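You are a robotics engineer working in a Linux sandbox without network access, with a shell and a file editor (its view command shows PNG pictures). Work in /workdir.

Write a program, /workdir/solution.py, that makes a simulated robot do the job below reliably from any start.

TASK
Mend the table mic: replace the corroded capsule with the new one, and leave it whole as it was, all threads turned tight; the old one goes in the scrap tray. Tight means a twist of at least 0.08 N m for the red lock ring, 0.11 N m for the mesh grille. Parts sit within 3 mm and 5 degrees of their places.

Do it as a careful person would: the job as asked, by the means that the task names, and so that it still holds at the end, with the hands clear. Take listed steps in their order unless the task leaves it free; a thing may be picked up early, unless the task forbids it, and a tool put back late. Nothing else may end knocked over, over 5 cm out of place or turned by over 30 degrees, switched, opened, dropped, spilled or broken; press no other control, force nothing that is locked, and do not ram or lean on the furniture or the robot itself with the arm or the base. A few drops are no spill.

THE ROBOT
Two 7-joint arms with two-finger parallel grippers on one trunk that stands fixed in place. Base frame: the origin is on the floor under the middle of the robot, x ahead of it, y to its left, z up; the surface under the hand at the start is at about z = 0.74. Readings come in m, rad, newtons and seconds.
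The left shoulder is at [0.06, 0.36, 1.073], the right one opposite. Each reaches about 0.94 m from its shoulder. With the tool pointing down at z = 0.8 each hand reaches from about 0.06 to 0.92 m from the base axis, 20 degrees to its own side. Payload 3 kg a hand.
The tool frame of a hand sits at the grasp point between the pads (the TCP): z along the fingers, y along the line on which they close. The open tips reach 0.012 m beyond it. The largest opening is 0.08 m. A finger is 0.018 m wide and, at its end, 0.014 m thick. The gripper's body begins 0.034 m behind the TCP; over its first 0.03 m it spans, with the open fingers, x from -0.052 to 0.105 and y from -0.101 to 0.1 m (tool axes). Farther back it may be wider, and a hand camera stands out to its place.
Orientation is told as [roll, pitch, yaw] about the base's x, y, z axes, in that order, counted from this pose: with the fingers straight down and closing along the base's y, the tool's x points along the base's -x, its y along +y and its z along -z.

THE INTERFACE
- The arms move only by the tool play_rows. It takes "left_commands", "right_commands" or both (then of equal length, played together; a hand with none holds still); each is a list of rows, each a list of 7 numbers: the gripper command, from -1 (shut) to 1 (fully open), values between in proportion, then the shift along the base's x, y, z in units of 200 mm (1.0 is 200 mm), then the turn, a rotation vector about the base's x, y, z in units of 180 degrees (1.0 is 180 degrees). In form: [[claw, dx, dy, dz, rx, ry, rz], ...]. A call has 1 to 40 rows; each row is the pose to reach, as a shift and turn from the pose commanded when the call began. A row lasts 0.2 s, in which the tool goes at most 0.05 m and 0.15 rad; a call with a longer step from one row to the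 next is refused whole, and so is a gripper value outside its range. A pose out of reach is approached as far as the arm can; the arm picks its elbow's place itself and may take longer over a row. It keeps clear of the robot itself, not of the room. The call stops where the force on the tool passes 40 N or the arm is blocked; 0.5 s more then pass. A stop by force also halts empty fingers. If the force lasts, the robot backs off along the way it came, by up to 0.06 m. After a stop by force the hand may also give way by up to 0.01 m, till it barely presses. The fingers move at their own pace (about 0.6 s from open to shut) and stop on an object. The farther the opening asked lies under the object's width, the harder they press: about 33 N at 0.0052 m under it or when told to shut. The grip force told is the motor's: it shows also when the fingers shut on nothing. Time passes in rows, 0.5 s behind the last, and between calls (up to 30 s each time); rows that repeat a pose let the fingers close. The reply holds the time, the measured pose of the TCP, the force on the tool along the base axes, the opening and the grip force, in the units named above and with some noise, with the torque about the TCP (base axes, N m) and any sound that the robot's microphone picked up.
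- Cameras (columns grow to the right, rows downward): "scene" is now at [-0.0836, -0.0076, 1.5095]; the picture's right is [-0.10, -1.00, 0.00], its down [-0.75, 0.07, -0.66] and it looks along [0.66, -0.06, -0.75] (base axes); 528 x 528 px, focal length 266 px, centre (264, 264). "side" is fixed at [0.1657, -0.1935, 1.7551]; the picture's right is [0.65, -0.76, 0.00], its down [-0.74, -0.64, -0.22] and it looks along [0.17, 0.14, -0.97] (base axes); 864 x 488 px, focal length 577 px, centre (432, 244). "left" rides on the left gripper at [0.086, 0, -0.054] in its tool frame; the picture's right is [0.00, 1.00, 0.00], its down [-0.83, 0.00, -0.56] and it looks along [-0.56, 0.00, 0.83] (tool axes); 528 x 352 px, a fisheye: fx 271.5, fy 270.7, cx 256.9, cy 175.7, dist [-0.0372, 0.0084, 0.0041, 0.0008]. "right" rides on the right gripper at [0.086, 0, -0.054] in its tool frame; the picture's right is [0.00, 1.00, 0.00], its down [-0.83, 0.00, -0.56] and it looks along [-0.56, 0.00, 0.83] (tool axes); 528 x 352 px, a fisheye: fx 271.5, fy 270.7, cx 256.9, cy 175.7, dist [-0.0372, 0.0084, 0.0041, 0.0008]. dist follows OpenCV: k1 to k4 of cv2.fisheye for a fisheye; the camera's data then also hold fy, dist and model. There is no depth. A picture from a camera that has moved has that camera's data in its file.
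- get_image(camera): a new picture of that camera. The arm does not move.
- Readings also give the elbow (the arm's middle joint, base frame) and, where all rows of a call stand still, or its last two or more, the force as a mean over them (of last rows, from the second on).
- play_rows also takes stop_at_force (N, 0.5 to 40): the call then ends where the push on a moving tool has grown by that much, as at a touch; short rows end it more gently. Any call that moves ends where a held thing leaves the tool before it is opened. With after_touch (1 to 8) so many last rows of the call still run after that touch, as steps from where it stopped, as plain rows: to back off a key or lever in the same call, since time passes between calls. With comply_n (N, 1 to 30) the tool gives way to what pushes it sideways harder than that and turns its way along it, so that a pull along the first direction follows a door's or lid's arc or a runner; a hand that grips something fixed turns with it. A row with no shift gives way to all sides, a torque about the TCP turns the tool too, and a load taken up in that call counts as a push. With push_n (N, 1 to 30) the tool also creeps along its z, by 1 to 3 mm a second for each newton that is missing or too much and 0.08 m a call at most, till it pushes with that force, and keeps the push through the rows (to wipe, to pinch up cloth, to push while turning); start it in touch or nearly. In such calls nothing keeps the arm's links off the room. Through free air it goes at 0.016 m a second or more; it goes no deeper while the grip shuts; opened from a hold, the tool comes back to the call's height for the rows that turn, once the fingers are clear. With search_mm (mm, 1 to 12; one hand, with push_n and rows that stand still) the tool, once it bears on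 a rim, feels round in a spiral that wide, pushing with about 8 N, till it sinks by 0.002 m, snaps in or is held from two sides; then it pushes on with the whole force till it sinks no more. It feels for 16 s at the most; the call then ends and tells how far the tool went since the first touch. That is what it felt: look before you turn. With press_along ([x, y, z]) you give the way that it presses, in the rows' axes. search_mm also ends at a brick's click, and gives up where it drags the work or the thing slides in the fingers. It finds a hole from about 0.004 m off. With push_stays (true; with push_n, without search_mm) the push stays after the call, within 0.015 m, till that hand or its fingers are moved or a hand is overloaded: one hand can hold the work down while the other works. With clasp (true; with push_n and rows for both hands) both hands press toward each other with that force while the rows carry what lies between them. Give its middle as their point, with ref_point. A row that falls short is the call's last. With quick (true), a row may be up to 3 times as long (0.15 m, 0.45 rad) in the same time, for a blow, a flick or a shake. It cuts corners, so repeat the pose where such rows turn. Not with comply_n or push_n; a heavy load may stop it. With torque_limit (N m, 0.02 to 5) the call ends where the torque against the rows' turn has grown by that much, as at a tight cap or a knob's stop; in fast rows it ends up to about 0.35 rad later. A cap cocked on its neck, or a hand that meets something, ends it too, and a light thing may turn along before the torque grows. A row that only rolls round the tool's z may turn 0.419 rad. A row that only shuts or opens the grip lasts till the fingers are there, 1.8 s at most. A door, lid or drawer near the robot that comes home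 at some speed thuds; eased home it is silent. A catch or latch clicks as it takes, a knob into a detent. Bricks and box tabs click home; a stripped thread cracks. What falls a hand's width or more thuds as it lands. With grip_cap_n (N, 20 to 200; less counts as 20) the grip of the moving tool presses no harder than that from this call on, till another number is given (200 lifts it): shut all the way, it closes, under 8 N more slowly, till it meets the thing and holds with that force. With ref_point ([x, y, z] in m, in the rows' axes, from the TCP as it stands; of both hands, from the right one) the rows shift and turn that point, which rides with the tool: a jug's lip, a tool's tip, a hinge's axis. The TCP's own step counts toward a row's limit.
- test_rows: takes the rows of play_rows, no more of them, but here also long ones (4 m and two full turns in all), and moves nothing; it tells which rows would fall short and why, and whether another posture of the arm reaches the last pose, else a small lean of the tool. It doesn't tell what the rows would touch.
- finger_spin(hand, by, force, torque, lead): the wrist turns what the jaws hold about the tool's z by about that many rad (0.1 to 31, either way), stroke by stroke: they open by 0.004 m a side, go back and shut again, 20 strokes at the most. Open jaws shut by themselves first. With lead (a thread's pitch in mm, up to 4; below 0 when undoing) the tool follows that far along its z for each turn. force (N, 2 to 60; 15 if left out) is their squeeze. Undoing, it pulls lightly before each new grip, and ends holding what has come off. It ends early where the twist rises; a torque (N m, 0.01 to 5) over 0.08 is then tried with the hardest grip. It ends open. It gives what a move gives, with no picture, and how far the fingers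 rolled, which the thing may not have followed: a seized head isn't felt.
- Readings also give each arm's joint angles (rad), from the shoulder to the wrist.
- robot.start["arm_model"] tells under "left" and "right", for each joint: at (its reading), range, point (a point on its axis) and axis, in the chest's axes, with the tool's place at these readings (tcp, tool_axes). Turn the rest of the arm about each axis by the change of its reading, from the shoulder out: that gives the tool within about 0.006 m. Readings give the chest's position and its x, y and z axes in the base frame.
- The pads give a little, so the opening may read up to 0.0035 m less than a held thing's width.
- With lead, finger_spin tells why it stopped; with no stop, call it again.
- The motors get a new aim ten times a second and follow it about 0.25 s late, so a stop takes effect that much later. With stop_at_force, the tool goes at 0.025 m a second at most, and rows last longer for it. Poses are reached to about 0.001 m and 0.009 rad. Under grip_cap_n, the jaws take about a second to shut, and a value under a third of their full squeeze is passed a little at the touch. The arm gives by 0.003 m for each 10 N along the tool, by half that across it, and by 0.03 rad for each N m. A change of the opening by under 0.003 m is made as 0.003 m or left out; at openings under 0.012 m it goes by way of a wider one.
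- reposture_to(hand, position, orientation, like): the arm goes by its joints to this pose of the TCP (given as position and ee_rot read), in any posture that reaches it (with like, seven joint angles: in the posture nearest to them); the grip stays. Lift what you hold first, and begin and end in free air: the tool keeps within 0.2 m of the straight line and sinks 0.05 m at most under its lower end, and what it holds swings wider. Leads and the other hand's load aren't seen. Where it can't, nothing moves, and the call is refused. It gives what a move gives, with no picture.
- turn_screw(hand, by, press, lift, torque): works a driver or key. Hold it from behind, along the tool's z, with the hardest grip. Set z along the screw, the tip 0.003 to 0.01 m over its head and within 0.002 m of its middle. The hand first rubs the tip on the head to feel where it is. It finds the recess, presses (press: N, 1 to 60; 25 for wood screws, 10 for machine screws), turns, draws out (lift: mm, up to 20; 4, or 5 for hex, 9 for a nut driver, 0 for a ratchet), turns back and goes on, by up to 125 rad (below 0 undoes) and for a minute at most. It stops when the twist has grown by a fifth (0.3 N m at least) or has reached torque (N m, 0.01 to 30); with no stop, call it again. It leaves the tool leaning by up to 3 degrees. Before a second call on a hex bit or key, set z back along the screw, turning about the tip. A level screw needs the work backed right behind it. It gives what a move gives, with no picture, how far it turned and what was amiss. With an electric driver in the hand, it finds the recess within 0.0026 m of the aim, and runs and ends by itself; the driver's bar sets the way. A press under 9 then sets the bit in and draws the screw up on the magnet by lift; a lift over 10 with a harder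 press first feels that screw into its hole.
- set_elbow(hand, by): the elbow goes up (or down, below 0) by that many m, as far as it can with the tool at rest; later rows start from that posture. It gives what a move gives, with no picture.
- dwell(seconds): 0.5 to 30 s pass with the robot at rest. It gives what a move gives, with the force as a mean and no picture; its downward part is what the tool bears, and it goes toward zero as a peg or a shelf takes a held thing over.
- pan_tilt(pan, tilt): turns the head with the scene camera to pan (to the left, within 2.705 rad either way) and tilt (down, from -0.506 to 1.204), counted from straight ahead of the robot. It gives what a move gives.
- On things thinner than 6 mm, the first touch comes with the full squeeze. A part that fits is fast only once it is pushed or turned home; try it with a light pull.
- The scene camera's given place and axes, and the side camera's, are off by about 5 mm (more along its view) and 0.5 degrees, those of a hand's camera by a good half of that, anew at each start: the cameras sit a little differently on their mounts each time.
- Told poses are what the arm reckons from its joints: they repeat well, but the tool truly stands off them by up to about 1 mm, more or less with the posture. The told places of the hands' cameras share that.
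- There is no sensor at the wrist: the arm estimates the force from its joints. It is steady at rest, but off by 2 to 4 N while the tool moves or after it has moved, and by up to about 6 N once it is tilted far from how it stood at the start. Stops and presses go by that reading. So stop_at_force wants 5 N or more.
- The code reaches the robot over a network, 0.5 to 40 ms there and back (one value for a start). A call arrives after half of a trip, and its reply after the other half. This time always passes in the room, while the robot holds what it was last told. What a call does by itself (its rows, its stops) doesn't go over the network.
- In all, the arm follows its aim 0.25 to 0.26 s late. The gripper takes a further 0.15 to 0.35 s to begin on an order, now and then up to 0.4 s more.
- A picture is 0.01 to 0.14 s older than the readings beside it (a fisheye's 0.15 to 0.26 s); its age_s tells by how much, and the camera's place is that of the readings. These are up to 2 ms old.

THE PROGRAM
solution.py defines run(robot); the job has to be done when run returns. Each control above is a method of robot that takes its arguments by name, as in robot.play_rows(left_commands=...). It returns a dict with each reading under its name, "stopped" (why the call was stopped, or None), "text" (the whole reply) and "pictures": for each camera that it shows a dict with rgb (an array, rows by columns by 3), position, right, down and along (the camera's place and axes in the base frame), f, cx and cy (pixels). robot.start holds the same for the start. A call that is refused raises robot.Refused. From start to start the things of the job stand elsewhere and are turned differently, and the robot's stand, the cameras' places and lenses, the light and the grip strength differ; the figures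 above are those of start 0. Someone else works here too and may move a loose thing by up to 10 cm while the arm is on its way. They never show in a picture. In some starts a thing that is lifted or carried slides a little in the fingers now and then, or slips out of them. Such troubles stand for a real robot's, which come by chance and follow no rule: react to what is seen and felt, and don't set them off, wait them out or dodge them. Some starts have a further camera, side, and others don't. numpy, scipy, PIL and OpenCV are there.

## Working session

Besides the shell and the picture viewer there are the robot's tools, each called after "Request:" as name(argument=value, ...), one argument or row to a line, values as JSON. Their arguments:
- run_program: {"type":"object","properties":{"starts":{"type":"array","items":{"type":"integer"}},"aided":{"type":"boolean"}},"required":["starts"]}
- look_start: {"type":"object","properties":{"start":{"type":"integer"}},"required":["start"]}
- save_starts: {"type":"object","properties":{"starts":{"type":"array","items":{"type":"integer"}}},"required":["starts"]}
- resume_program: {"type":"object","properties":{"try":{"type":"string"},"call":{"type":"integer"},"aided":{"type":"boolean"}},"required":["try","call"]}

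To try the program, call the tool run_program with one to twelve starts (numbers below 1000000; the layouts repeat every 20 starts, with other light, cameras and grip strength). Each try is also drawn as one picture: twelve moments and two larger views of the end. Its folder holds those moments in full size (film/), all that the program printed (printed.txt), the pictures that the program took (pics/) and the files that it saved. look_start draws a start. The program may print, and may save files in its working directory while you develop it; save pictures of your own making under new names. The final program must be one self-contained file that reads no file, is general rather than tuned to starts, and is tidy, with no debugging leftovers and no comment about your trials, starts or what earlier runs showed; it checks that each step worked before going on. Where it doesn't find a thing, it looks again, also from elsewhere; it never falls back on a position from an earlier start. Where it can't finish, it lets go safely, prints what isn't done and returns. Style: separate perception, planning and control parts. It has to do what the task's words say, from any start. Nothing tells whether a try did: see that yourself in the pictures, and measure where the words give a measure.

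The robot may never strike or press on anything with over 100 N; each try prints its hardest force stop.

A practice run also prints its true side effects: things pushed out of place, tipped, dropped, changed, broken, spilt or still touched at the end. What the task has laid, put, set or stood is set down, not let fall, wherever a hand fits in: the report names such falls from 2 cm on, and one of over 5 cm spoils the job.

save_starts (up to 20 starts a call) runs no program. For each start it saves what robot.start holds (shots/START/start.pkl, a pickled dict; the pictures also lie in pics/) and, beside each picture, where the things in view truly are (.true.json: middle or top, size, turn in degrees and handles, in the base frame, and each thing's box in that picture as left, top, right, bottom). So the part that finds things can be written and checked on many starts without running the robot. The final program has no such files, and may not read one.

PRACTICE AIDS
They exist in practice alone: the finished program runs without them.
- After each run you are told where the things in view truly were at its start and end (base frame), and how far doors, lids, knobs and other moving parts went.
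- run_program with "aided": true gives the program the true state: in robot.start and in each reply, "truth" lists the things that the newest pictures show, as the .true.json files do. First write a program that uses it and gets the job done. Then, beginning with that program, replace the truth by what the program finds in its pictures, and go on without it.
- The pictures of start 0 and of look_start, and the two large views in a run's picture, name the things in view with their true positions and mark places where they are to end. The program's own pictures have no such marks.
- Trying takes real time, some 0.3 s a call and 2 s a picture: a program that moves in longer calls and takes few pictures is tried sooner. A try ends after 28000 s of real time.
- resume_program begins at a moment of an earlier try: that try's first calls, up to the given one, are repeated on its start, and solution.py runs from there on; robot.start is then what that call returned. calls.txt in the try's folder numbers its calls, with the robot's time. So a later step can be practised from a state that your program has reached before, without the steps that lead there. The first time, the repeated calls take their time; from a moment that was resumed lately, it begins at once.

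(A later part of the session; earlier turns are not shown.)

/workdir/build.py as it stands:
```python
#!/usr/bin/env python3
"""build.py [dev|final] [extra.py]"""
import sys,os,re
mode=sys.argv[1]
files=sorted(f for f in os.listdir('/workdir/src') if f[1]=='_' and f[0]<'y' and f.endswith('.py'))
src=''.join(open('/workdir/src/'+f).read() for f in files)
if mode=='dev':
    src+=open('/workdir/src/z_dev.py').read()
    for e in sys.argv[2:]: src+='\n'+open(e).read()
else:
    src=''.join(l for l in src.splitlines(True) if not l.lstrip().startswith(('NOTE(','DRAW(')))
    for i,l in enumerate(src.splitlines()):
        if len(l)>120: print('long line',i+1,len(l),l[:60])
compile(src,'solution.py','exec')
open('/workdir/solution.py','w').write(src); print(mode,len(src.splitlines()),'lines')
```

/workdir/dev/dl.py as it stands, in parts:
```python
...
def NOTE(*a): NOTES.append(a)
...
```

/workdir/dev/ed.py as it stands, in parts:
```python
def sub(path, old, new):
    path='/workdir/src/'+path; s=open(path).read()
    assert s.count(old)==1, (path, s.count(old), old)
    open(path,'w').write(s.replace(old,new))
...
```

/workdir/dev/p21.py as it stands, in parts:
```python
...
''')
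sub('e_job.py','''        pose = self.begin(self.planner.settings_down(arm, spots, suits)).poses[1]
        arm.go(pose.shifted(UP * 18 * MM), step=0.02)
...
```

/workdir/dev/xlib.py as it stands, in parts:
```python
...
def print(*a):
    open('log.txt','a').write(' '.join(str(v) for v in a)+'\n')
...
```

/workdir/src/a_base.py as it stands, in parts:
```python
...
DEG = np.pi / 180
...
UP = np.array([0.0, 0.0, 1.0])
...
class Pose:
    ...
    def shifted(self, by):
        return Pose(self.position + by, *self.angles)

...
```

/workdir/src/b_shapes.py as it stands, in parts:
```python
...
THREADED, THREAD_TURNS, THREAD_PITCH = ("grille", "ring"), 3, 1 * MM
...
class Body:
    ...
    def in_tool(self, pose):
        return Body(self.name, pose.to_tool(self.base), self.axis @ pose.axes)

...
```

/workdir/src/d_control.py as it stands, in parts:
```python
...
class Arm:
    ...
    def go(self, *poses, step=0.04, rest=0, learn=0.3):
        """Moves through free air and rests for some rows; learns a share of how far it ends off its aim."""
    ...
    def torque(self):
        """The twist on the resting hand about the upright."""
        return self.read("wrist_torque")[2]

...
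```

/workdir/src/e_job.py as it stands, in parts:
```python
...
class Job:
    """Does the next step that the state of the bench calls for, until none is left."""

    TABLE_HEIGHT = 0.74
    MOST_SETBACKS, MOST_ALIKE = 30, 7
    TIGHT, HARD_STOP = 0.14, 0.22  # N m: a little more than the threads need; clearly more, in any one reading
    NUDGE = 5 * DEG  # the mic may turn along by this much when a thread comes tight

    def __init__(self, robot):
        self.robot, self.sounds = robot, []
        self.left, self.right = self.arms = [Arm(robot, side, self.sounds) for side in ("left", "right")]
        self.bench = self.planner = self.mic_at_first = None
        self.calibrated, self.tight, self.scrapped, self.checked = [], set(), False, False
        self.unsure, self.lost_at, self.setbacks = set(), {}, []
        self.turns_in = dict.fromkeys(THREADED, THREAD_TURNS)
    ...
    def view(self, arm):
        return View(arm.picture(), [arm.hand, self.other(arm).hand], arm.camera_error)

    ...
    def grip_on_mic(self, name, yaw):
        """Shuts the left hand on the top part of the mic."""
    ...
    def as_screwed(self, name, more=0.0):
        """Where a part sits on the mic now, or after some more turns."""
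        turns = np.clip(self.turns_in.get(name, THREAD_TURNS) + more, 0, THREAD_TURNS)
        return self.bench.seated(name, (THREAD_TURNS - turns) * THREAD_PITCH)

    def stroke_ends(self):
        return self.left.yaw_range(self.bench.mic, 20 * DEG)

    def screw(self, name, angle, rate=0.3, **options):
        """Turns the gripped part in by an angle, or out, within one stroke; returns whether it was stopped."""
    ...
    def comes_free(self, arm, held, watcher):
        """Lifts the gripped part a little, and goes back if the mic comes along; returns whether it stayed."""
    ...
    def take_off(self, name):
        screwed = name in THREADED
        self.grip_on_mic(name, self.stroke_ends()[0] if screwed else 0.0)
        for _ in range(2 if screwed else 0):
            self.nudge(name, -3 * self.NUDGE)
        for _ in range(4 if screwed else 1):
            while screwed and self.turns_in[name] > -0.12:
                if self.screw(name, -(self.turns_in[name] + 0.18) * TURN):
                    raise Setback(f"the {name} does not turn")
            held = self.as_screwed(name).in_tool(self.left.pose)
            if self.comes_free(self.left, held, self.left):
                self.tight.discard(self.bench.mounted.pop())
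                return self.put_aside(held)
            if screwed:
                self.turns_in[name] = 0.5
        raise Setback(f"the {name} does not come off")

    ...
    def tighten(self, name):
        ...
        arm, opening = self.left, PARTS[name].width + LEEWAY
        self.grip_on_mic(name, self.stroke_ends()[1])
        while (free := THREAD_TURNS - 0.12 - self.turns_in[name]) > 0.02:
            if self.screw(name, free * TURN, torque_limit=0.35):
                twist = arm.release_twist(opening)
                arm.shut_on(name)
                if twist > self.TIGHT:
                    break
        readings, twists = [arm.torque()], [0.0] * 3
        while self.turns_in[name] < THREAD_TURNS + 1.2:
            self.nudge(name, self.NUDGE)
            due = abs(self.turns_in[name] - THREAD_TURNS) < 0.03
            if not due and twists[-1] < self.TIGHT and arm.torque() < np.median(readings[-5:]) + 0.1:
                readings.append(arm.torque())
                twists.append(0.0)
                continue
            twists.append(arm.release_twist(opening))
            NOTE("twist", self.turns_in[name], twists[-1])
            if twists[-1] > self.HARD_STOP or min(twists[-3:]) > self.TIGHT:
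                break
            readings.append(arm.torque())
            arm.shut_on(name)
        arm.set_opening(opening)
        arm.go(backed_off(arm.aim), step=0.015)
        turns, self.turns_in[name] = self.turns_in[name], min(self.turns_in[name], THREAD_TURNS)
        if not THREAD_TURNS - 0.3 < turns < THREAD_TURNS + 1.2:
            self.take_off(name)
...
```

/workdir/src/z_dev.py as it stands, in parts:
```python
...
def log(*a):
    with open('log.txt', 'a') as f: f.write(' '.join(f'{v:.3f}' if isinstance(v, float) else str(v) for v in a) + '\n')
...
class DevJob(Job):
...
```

```bash
cd /workdir && ls runs/035_start250/state*.pkl | tr '\n' ' '; cat dev/res4.py; cat > dev/res5.py <<'E'
RESUME='/workdir/runs/035_start250/state0080.pkl'
def PATCH(job):
    def run():
        name='grille'; arm=job.left
        job.grip_on_mic(name, job.stroke_ends()[0]+90*DEG)
        job.screw(name, 80*DEG)
        job.view(arm)
        for k in range(5):
            job.screw(name, -30*DEG)
            job.view(arm); NOTE('turns', job.turns_in[name])
        held = job.as_screwed(name).in_tool(arm.pose)
        NOTE('free', job.comes_free(arm, held, arm))
        arm.go(arm.aim.shifted(UP*0.05), step=0.01); job.view(arm)
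    job.run=run
E
python3 build.py dev dev/res5.py
```

```text
runs/035_start250/state0000.pkl runs/035_start250/state0020.pkl runs/035_start250/state0040.pkl runs/035_start250/state0043.pkl runs/035_start250/state0074.pkl runs/035_start250/state0080.pkl runs/035_start250/state0104.pkl runs/035_start250/state0130.pkl runs/035_start250/state0164.pkl runs/035_start250/state0186.pkl runs/035_start250/state0224.pkl runs/035_start250/state0236.pkl runs/035_start250/state0264.pkl runs/035_start250/state0302.pkl runs/035_start250/state0333.pkl runs/035_start250/state0367.pkl runs/035_start250/state0409.pkl runs/035_start250/state0423.pkl RESUME='/workdir/runs/031_start180/state0162.pkl'
dev 2226 lines
```

Request:
resume_program(
  try="runs/035_start250",
  call=80,
  aided=true,
)

```text
start 250: the program ran to its end; ended at 161 s after 23 calls; force stops 0; side effects: mic grille is still touched; picture: runs/036_start250/film.png
truly, at the start (base frame, m): new capsule middle [0.479, -0.105, 0.76], turned -49.0 degrees; mesh grille middle [0.37, 0.005, 0.868], turned -90.0 degrees; scrap tray top [0.525, 0.335, 0.753], turned -90.0 degrees; scrap tray middle [0.525, 0.335, 0.76], turned -90.0 degrees; blue project board middle [0.43, 0.125, 0.75], turned -90.0 degrees; microphone leaflet middle [0.725, 0.125, 0.873], turned -90.0 degrees; table mic middle [0.37, 0.005, 0.8], turned -90.0 degrees
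truly, at the end (base frame, m): yellow foam liner middle [0.372, 0.004, 0.874], turned -93.0 degrees; new capsule middle [0.478, -0.106, 0.76], turned -99.0 degrees; red lock ring middle [0.37, 0.004, 0.852], turned -90.0 degrees; mesh grille middle [0.369, 0.004, 0.933], turned 33.0 degrees; scrap tray top [0.525, 0.335, 0.753], turned -90.0 degrees; table mic middle [0.37, 0.004, 0.8], turned -90.0 degrees; blue project board middle [0.43, 0.125, 0.75], turned -90.0 degrees; microphone leaflet middle [0.725, 0.125, 0.873], turned -90.0 degrees; cooler power button middle [0.639, -0.613, 0.76], slid to -0.0 (shut 0.0, open 0.001); scrap tray middle [0.525, 0.335, 0.76], turned -90.0 degrees; cooler speed button middle [0.668, -0.582, 0.76], slid to -0.0 (shut 0.0, open 0.001); cooler cool button middle [0.698, -0.55, 0.76], slid to -0.0 (shut 0.0, open 0.001)
truly, parts that move: cooler power button slides from 0 (shut) to 1 (open) mm: -0 at the start, -0 to -0 on the way, -0 at the end; cooler speed button slides from 0 (shut) to 1 (open) mm: -0 at the start, -0 to -0 on the way, -0 at the end; cooler cool button slides from 0 (shut) to 1 (open) mm: -0 at the start, -0 to -0 on the way, -0 at the end
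```

```bash
cd /workdir && cut -c1-170 runs/036_start250/log.txt
```

```text
#82 142.2 l 8 [0.3706, 0.0034, 0.9491] [-147.8, 0.1, 0.2] F [-0.82, -0.54, -0.94] Tz 0.12 w 0.0798 g 0.0   
#83 pic x018 left 
      T new capsule [0.478, -0.106, 0.76] yaw -99.0 tilt 98
      T mesh grille [0.37, 0.005, 0.871] yaw -37.0 tilt 0
      T table mic [0.37, 0.005, 0.8] yaw -90.0 tilt 0
      T scrap tray [0.525, 0.335, 0.76] yaw -90.0 tilt 0
nest [(2.3, [0.0, 0.0, 1.0]), (2.3, [0.0, 0.0, 1.0])]
new capsule [(2.0, [0.7, -0.7, -0.1]), (2.1, [0.7, -0.7, -0.1]), (1.9, [0.7, -0.7, -0.1])]
mic 0.491 0.707 [-0.    -0.     0.001]
on mic grille 0.530 0.683 3.495 [ 0.082  0.044 -0.005]
#84 143.8 l 1 [0.3706, 0.0034, 0.9492] [-147.9, 0.1, 0.2] F [-0.72, -0.42, -1.11] Tz 0.11 w 0.0578 g 0.1   
#85 144.7 l 2 [0.3705, 0.0035, 0.9205] [-147.8, 0.1, 0.1] F [-0.2, 0.4, -0.1] Tz 0.03 w 0.0578 g 0.2   
#86 146.7 l 7 [0.37, 0.0035, 0.8851] [-147.9, 0.1, 0.1] F [-0.1, -0.9, 0.5] Tz 0.12 w 0.0578 g 0.0 {'stop_at_force': 7.0}  
#87 148.3 l 1 [0.3698, 0.004, 0.885] [-147.8, 0.1, 0.0] F [-2.46, 1.13, 1.46] Tz 0.14 w 0.043 g 30.9   
#88 150.1 l 6 [0.3698, 0.0047, 0.8851] [132.1, -0.3, -0.2] F [-2.8, 4.9, 0.7] Tz 0.13 w 0.043 g 30.7   
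#89 pic x019 left 
#90 151.4 l 3 [0.3694, 0.0045, 0.885] [162.0, -0.1, -0.1] F [-1.1, 4.3, 0.7] Tz 0.08 w 0.043 g 30.9   
#91 pic x020 left 
turns 0.139
#92 152.7 l 3 [0.3693, 0.0041, 0.885] [-167.8, 0.0, 0.0] F [-3.2, 3.5, 0.3] Tz 0.08 w 0.043 g 31.1   
#93 pic x021 left 
turns 0.056
#94 153.9 l 3 [0.37, 0.0035, 0.8852] [-137.7, -0.2, -0.2] F [-1.8, 1.4, -0.7] Tz 0.07 w 0.043 g 30.8   
#95 pic x022 left 
turns -0.028
#96 155.1 l 3 [0.3698, 0.0031, 0.8852] [-107.9, -0.2, -0.1] F [-1.1, 0.6, -1.1] Tz 0.02 w 0.043 g 30.7   
#97 pic x023 left 
turns -0.111
#98 156.3 l 3 [0.3703, 0.0032, 0.8852] [-77.9, -0.2, 0.0] F [0.3, 0.9, -1.7] Tz 0.0 w 0.043 g 30.8   
#99 pic x024 left 
turns -0.194
#100 158.7 l 9 [0.3702, 0.0036, 0.8971] [-78.1, -0.2, 0.0] F [-0.24, 0.27, -1.8] Tz 0.08 w 0.043 g 30.6   
#101 pic x025 left 
      T mesh grille [0.37, 0.005, 0.883] yaw 33.0 tilt 0
lifted 0.525 [ 0.  0. -1.]
free True
#102 160.5 l 6 [0.3696, 0.0032, 0.9473] [-78.1, -0.2, 0.0] F [-1.2, -0.4, -2.2] Tz 0.06 w 0.043 g 30.8   
#103 pic x026 left 
      T yellow foam liner [0.372, 0.004, 0.874] yaw -93.0 tilt 0
      T red lock ring [0.37, 0.004, 0.852] yaw -90.0 tilt 0
      T mesh grille [0.369, 0.004, 0.933] yaw 33.0 tilt 0
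```

```bash
cd /workdir/dev && cat > p23.py <<'E'
from ed import *
sub('e_job.py', '''        screwed = name in THREADED
        self.grip_on_mic(name, self.stroke_ends()[0] if screwed else 0.0)
        for _ in range(2 if screwed else 0):
''', '''        """Takes the top part off the mic; a thread that has only just caught is run in a little first, or it binds."""
        screwed = name in THREADED
        run_in = 80 * DEG if screwed and self.turns_in[name] < 0.2 else 0.0
        self.grip_on_mic(name, self.stroke_ends()[0] + run_in if screwed else 0.0)
        if run_in:
            self.screw(name, run_in)
        for _ in range(2 if screwed else 0):
''')
E
cat ed.py | head -20; python3 p23.py; cd ..; cat > dev/res5.py <<'E'
RESUME='/workdir/runs/035_start250/state0264.pkl'
def PATCH(job):
    orig=job.tighten; done=set()
    def tighten(name):
        if name not in done:
            done.add(name); NOTE('>>>>> injected take_off', name); job.take_off(name)
        else: orig(name)
    job.tighten=tighten
E
python3 build.py dev dev/res5.py
```

```text
def sub(path, old, new):
    path='/workdir/src/'+path; s=open(path).read()
    assert s.count(old)==1, (path, s.count(old), old)
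    open(path,'w').write(s.replace(old,new))
def block(path, start, end, new):
    path='/workdir/src/'+path; s=open(path).read()
    assert s.count(start)==1, (s.count(start), start)
    i=s.index(start); j=s.index(end,i+1) if end else len(s)
    open(path,'w').write(s[:i]+new+s[j:])
dev 2224 lines
```

Request:
resume_program(
  try="runs/035_start250",
  call=264,
  aided=true,
)

```text
start 250: the program crashed; ended at 442 s after 0 calls; force stops 0; side effects: none; picture: runs/037_start250/film.png
truly, at the start (base frame, m): new capsule middle [0.479, -0.105, 0.76], turned -49.0 degrees; mesh grille middle [0.37, 0.005, 0.868], turned -90.0 degrees; scrap tray top [0.525, 0.335, 0.753], turned -90.0 degrees; scrap tray middle [0.525, 0.335, 0.76], turned -90.0 degrees; blue project board middle [0.43, 0.125, 0.75], turned -90.0 degrees; microphone leaflet middle [0.725, 0.125, 0.873], turned -90.0 degrees; table mic middle [0.37, 0.005, 0.8], turned -90.0 degrees
truly, at the end (base frame, m): yellow foam liner middle [0.432, 0.358, 0.764], turned -45.0 degrees; new capsule middle [0.369, 0.003, 0.86], turned -26.0 degrees; red lock ring middle [0.369, 0.003, 0.855], turned -39.0 degrees; mesh grille middle [0.481, 0.156, 0.783], turned 6.0 degrees; corroded capsule middle [0.526, 0.326, 0.771], turned -43.0 degrees; scrap tray top [0.525, 0.334, 0.753], turned -90.0 degrees; table mic middle [0.369, 0.003, 0.8], turned -43.0 degrees; blue project board middle [0.43, 0.125, 0.75], turned -90.0 degrees; microphone leaflet middle [0.725, 0.125, 0.873], turned -90.0 degrees; scrap tray middle [0.525, 0.334, 0.76], turned -90.0 degrees; cooler power button middle [0.639, -0.613, 0.76], slid to -0.0 (shut 0.0, open 0.001); cooler speed button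 middle [0.668, -0.582, 0.76], slid to -0.0 (shut 0.0, open 0.001); cooler cool button middle [0.698, -0.55, 0.76], slid to -0.0 (shut 0.0, open 0.001)
truly, parts that move: cooler power button slides from 0 (shut) to 1 (open) mm: -0 at the start, -0 to -0 on the way, -0 at the end; cooler speed button slides from 0 (shut) to 1 (open) mm: -0 at the start, -0 to -0 on the way, -0 at the end; cooler cool button slides from 0 (shut) to 1 (open) mm: -0 at the start, -0 to -0 on the way, -0 at the end
Traceback (most recent call last):
  File "solution.py", line 2213, in run
    job.run()
    ~~~~~~~^^
  File "solution.py", line 1497, in run
    while (step := self.next_step()):
                   ~~~~~~~~~~~~~~^^
  File "solution.py", line 2198, in next_step
    pickle.dump(st, open(f'state{s.robot.n:04d}.pkl', 'wb'))
    ~~~~~~~~~~~^^^^^^^^^^^^^^^^^^^^^^^^^^^^^^^^^^^^^^^^^^^^^
AttributeError: Can't get local object 'PATCH.<locals>.tighten'
```

```bash
cd /workdir && cat > dev/res5.py <<'E'
RESUME='/workdir/runs/035_start250/state0264.pkl'
DONE=set()
def _tighten(self, name):
    if name not in DONE:
        DONE.add(name); NOTE('>>>>> injected take_off', name); self.take_off(name)
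    else: Job.tighten(self, name)
DevJob.tighten=_tighten
E
python3 build.py dev dev/res5.py
```

```text
dev 2223 lines
```

Request:
resume_program(
  try="runs/035_start250",
  call=264,
  aided=true,
)

```text
start 250: the program ran to its end; ended at 875 s after 272 calls; force stops 0; side effects: none; picture: runs/038_start250/film.png
truly, at the start (base frame, m): new capsule middle [0.479, -0.105, 0.76], turned -49.0 degrees; mesh grille middle [0.37, 0.005, 0.868], turned -90.0 degrees; scrap tray top [0.525, 0.335, 0.753], turned -90.0 degrees; scrap tray middle [0.525, 0.335, 0.76], turned -90.0 degrees; blue project board middle [0.43, 0.125, 0.75], turned -90.0 degrees; microphone leaflet middle [0.725, 0.125, 0.873], turned -90.0 degrees; table mic middle [0.37, 0.005, 0.8], turned -90.0 degrees
truly, at the end (base frame, m): yellow foam liner middle [0.371, 0.0, 0.874], turned 133.0 degrees; new capsule middle [0.37, 0.001, 0.86], turned -27.0 degrees; red lock ring middle [0.37, 0.001, 0.852], turned 118.0 degrees; mesh grille middle [0.37, 0.001, 0.868], turned 163.0 degrees; corroded capsule middle [0.527, 0.326, 0.771], turned -43.0 degrees; scrap tray top [0.525, 0.334, 0.753], turned -90.0 degrees; scrap tray middle [0.525, 0.334, 0.76], turned -90.0 degrees; cooler power button middle [0.639, -0.613, 0.76], slid to -0.0 (shut 0.0, open 0.001); cooler speed button middle [0.668, -0.582, 0.76], slid to -0.0 (shut 0.0, open 0.001); cooler cool button middle [0.698, -0.55, 0.76], slid to -0.0 (shut 0.0, open 0.001)
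truly, parts that move: cooler power button slides from 0 (shut) to 1 (open) mm: -0 at the start, -0 to -0 on the way, -0 at the end; cooler speed button slides from 0 (shut) to 1 (open) mm: -0 at the start, -0 to -0 on the way, -0 at the end; cooler cool button slides from 0 (shut) to 1 (open) mm: -0 at the start, -0 to -0 on the way, -0 at the end
The ring is tight at 0.32 N m.
The grille is tight at 0.16 N m.
The mic is mended.
```

```bash
cd /workdir && grep -n "T table mic\|=====\|>>>>\|^twist\|lifted" runs/038_start250/log.txt | cut -c1-120;  n=$(grep -n "^twist" runs/038_start250/log.txt | tail -1 | cut -d: -f1); sed -n "$((n-26)),$((n+2))p" runs/038_start250/log.txt | cut -c1-150
```

```text
1:===== _tighten ['ring']
2:>>>>> injected take_off ring
11:      T table mic [0.369, 0.003, 0.8] yaw -43.0 tilt 0
30:lifted 0.537 [ 0.75 -1.5   0.  ]
47:===== put_on ['ring']
87:===== _tighten ['ring']
120:twist 2.977 0.060
124:twist 2.991 0.050
128:twist 3.005 0.080
132:twist 3.019 0.160
136:twist 3.033 0.320
138:===== put_on ['foam']
191:===== put_on ['grille']
232:===== _tighten ['grille']
233:>>>>> injected take_off grille
254:lifted 0.499 [ 1.5 -1.5 -1. ]
268:===== put_on ['grille']
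319:===== _tighten ['grille']
348:twist 2.977 0.160
352:twist 2.991 0.190
356:twist 3.005 0.160
358:===== check []
367:      T table mic [0.37, 0.001, 0.8] yaw -45.0 tilt 0
#498 804.1 l 18 [0.37, 0.0013, 0.8839] [121.7, 0.3, -0.1] F [-1.9, -1.6, -1.2] Tz 0.02 w 0.0435 g 31.1 {'torque_limit': 0.35}  
#499 807.8 l 15 [0.3701, 0.0009, 0.884] [50.0, 0.3, -0.2] F [-1.1, 0.7, -0.2] Tz -0.05 w 0.0585 g 0.0   
#500 809.6 l 1 [0.3692, 0.0013, 0.8836] [49.8, 0.3, -0.1] F [-2.14, 2.66, 0.81] Tz 0.01 w 0.0432 g 31.1   
#501 813.8 l 18 [0.3698, 0.0013, 0.8829] [121.9, 0.3, -0.2] F [-1.5, -1.4, 0.9] Tz 0.02 w 0.0432 g 30.5 {'torque_limit': 0.35}  
#502 817.7 l 15 [0.3697, 0.001, 0.8838] [50.3, 0.1, 0.0] F [-0.2, 0.1, -0.9] Tz 0.05 w 0.0583 g 0.1   
#503 819.4 l 1 [0.3694, 0.0015, 0.8837] [49.8, 0.1, 0.0] F [-0.69, 1.95, -0.62] Tz 0.04 w 0.0428 g 31.2   
#504 823.5 l 18 [0.3698, 0.0013, 0.8828] [121.9, 0.4, -0.1] F [-1.2, -1.0, 0.6] Tz 0.06 w 0.0428 g 30.7 {'torque_limit': 0.35}  
#505 827.8 l 15 [0.3702, 0.0011, 0.8831] [50.2, 0.4, -0.1] F [-0.8, -0.1, -1.1] Tz 0.0 w 0.0578 g 0.1   
#506 829.5 l 1 [0.3695, 0.0013, 0.8824] [49.8, 0.3, -0.1] F [-2.39, 1.67, -0.93] Tz -0.06 w 0.0435 g 31.1   
#507 833.2 l 12 [0.3701, 0.0017, 0.8819] [-122.9, 0.4, -0.2] F [-2.2, 3.9, 4.3] Tz 0.02 w 0.0435 g 30.5 {'torque_limit': 0.35}  
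#508 834.2 l 2 [0.3701, 0.0017, 0.8819] [-128.0, 0.4, -0.2] F [-4.1, 2.3, 3.0] Tz 0.07 w 0.0435 g 31.5   
#509 835.1 l 2 [0.3701, 0.0016, 0.8819] [-133.3, 0.3, -0.2] F [-4.6, 1.8, 3.8] Tz 0.07 w 0.0435 g 31.3   
#510 836.0 l 2 [0.3702, 0.0016, 0.8819] [-138.2, 0.3, -0.2] F [-4.5, 2.2, 3.8] Tz 0.07 w 0.0435 g 31.1   
#511 837.0 l 2 [0.3702, 0.0016, 0.8818] [-143.3, 0.3, -0.2] F [-4.4, 1.8, 3.2] Tz 0.0 w 0.0435 g 31.0   
#512 837.9 l 2 [0.3703, 0.0016, 0.8818] [-148.0, 0.3, -0.2] F [-3.5, 1.6, 3.1] Tz 0.03 w 0.0435 g 31.3   
#513 838.9 l 2 [0.3703, 0.0015, 0.8818] [-152.8, 0.3, -0.2] F [-3.8, 1.5, 3.8] Tz 0.08 w 0.0435 g 31.3   
#514 839.8 l 2 [0.3704, 0.0015, 0.8818] [-157.7, 0.3, -0.2] F [-4.6, 0.6, 2.6] Tz 0.21 w 0.0435 g 31.6   
#515 841.4 l 1 [0.3703, 0.0015, 0.8818] [-157.7, 0.3, -0.2] F [-0.83, -0.58, -1.11] Tz 0.05 w 0.0575 g 0.1   
twist 2.977 0.160
#516 843.0 l 1 [0.3703, 0.0015, 0.8818] [-157.7, 0.3, -0.2] F [-0.75, -0.65, -1.15] Tz 0.04 w 0.0435 g 31.4   
#517 843.9 l 2 [0.3704, 0.0015, 0.8818] [-162.9, 0.3, -0.2] F [-4.4, 0.5, 4.2] Tz 0.27 w 0.0435 g 30.9   
#518 845.3 l 1 [0.3704, 0.0015, 0.8818] [-162.9, 0.3, -0.2] F [-0.6, -0.61, 0.43] Tz 0.08 w 0.0575 g 0.0   
twist 2.991 0.190
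#519 847.0 l 1 [0.3704, 0.0015, 0.8818] [-162.9, 0.3, -0.2] F [-0.51, -0.63, 0.44] Tz 0.08 w 0.0435 g 31.0   
#520 848.0 l 2 [0.3705, 0.0015, 0.8818] [-167.7, 0.3, -0.2] F [-4.0, 0.5, 3.7] Tz 0.2 w 0.0435 g 31.3   
#521 849.3 l 1 [0.3705, 0.0015, 0.8818] [-167.7, 0.3, -0.2] F [-0.42, -0.28, 0.0] Tz 0.04 w 0.0575 g 0.0   
twist 3.005 0.160
#522 850.7 l 4 [0.3707, 0.0021, 0.9354] [-168.2, 0.3, -0.2] F [-2.1, 0.2, -0.6] Tz 0.0 w 0.0575 g 0.1   
===== check []
```

```bash
cd /workdir && python3 - <<'E'
import glob,re
for f in sorted(glob.glob('runs/03[0-58]_start*/log.txt')):
    cur=None; out=[]
    for l in open(f):
        if l.startswith('====='):
            if cur and cur[1]: out.append(cur)
            cur=(re.findall(r"'(\w+)'",l)[0],[]) if 'tighten' in l else None
        elif cur and l.startswith('twist'):
            a=l.split(); cur[1].append((float(a[1]),float(a[2])))
    if cur and cur[1]: out.append(cur)
    print(f[5:17], ' | '.join(f"{n[0]} {s[-1][0]:.3f}: "+' '.join(f'{t*100:.0f}' for _,t in s[-7:]) for n,s in out))
E
```

```text
030_start170 g 3.033: 18 13 9 7 53
031_start180 
031_start181 r 3.033: -1 7 -1 11 16 42 | g 3.033: -4 12 12 10 19 46
031_start182 r 3.033: 4 2 7 5 45 | g 3.019: 9 18 17 20
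031_start183 r 3.047: -1 11 -5 15 11 38 | g 3.019: 7 16 21 29
031_start184 r 3.019: 7 14 18 63 | g 3.019: 12 6 13 15 13 45
031_start185 r 3.019: 6 4 10 12 11 59 | g 3.005: 16 16 46
031_start186 r 3.033: -1 4 -4 11 10 0 39 | g 3.005: 10 8 11 39
031_start187 r 3.005: 10 8 14 27 | g 3.019: 6 11 18 17 45
031_start188 r 3.019: 8 16 21 15 | g 3.005: -3 10 11 17 47
031_start189 r 3.061: 5 8 13 18 4 4 26 | g 3.005: 12 9 16 11 58
031_start190 r 3.074: 7 11 9 22 17 6 23 | g 3.019: 6 8 17 18 27
031_start191 r 3.005: 12 9 9 49 | g 3.005: 2 4 16 31
032_start180 r 3.019: 9 12 14 51 | g 3.033: 10 10 20 14 13 41
033_start200 r 3.033: 5 7 8 15 4 49 | g 3.019: 8 19 20 29
033_start201 r 3.033: 3 8 10 5 18 2 48 | g 3.005: 11 17 58
033_start202 r 3.033: 18 9 6 7 50 | g 3.005: 3 -1 0 9 14 17 44
033_start203 r 3.047: 7 6 10 8 14 11 39 | g 3.005: 7 9 12 11 18 37
033_start204 r 3.019: 6 7 19 42
033_start205 
033_start206 
033_start207 r 3.033: -1 4 10 9 13 49 | g 3.005: 10 13 28
033_start208 r 3.047: 7 13 18 15 5 28 | g 3.005: -3 -1 4 16 19 25
033_start209 r 3.019: 9 14 18 9 27 | g 3.005: 4 9 15 32
033_start210 r 3.005: 12 10 9 30 | g 3.019: 5 19 14 56
033_start211 r 3.019: 3 9 9 13 46 | g 3.005: 8 14 16 48
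034_start204 r 3.019: 5 6 10 27 | g 3.005: 9 17 13 24
034_start205 r 3.005: 0 -1 8 11 55 | g 3.033: 6 17 9 22 38
034_start206 r 3.033: 4 -1 12 8 -6 10 34 | g 3.005: 6 5 16 16 29
034_start212 r 3.005: -1 14 12 35 | g 3.005: 10 16 17 52
034_start213 r 3.033: -1 11 11 22 14 31 | g 3.019: 1 2 7 11 13 11 52
034_start214 r 3.033: -2 7 1 6 12 -1 43 | g 3.033: 4 11 15 16 13 11 46
034_start215 r 3.019: 9 14 17 35 | g 3.005: -4 2 16 16 16
034_start216 r 3.019: 10 13 10 11 39 | g 3.005: 4 6 10 18 39
034_start217 r 3.019: -2 -3 7 5 6 14 38 | g 3.005: 3 15 7 21 19 50
034_start218 r 3.019: -5 0 0 7 7 22 26 | g 3.005: 2 15 16 46
034_start219 r 3.019: 0 9 5 8 50 | g 3.019: 9 10 16 21 40
034_start226 r 3.019: 2 -2 14 9 30 | g 3.005: 3 -2 14 13 26
035_start240 r 3.047: 0 -2 -5 11 12 20 43 | g 3.033: 1 2 14 15 21 -5 39
035_start241 r 3.033: 2 12 16 2 57 | g 3.019: 5 4 18 22 36
035_start242 r 3.033: 0 10 10 5 68 | g 3.019: 4 -2 0 8 14 16 65
035_start243 r 3.019: 1 3 4 15 33 | g 3.019: 10 14 19 44
035_start244 r 3.061: -2 2 -1 9 14 7 42 | g 3.019: 2 -3 11 14 16 39
035_start245 r 3.019: -3 5 9 15 10 33 | g 3.005: 6 19 14 37
035_start246 r 3.033: -1 5 13 7 31 | g 3.019: 0 6 6 13 12 15 35
035_start247 r 3.033: 2 12 19 21 40 | g 3.005: 3 8 29
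035_start248 r 3.047: -2 4 3 3 13 38 | g 3.005: -5 7 8 22 14 51
035_start249 r 3.005: -1 4 10 12 9 23 | g 3.005: 8 16 15 50
035_start250 r 3.005: 8 17 15 15 | g 3.019: -5 12 12 13 15 41
035_start251 r 3.019: -2 4 10 13 37 | g 3.005: -9 4 15 18 49
038_start250 r 3.033: 6 5 8 16 32 | g 3.005: 16 19 16
```

```bash
cd /workdir/dev && cat > p24.py <<'E'
from ed import *
sub('e_job.py', '''    TIGHT, HARD_STOP = 0.14, 0.22  # N m: a little more than the threads need; clearly more, in any one reading
''', '''    TIGHT, HARD_STOP = 0.14, 0.3  # N m: a little more than the threads need; the very end of a thread
''')
sub('e_job.py', "readings, twists = [arm.torque()], [0.0] * 3", "readings, twists = [arm.torque()], [0.0]")
sub('e_job.py', "if twists[-1] > self.HARD_STOP or min(twists[-3:]) > self.TIGHT:", "if twists[-1] > self.HARD_STOP or sum(twist > self.TIGHT for twist in twists[-8:]) >= 5:")
E
python3 p24.py; cd ..; python3 build.py dev
```

```text
dev 2215 lines
```

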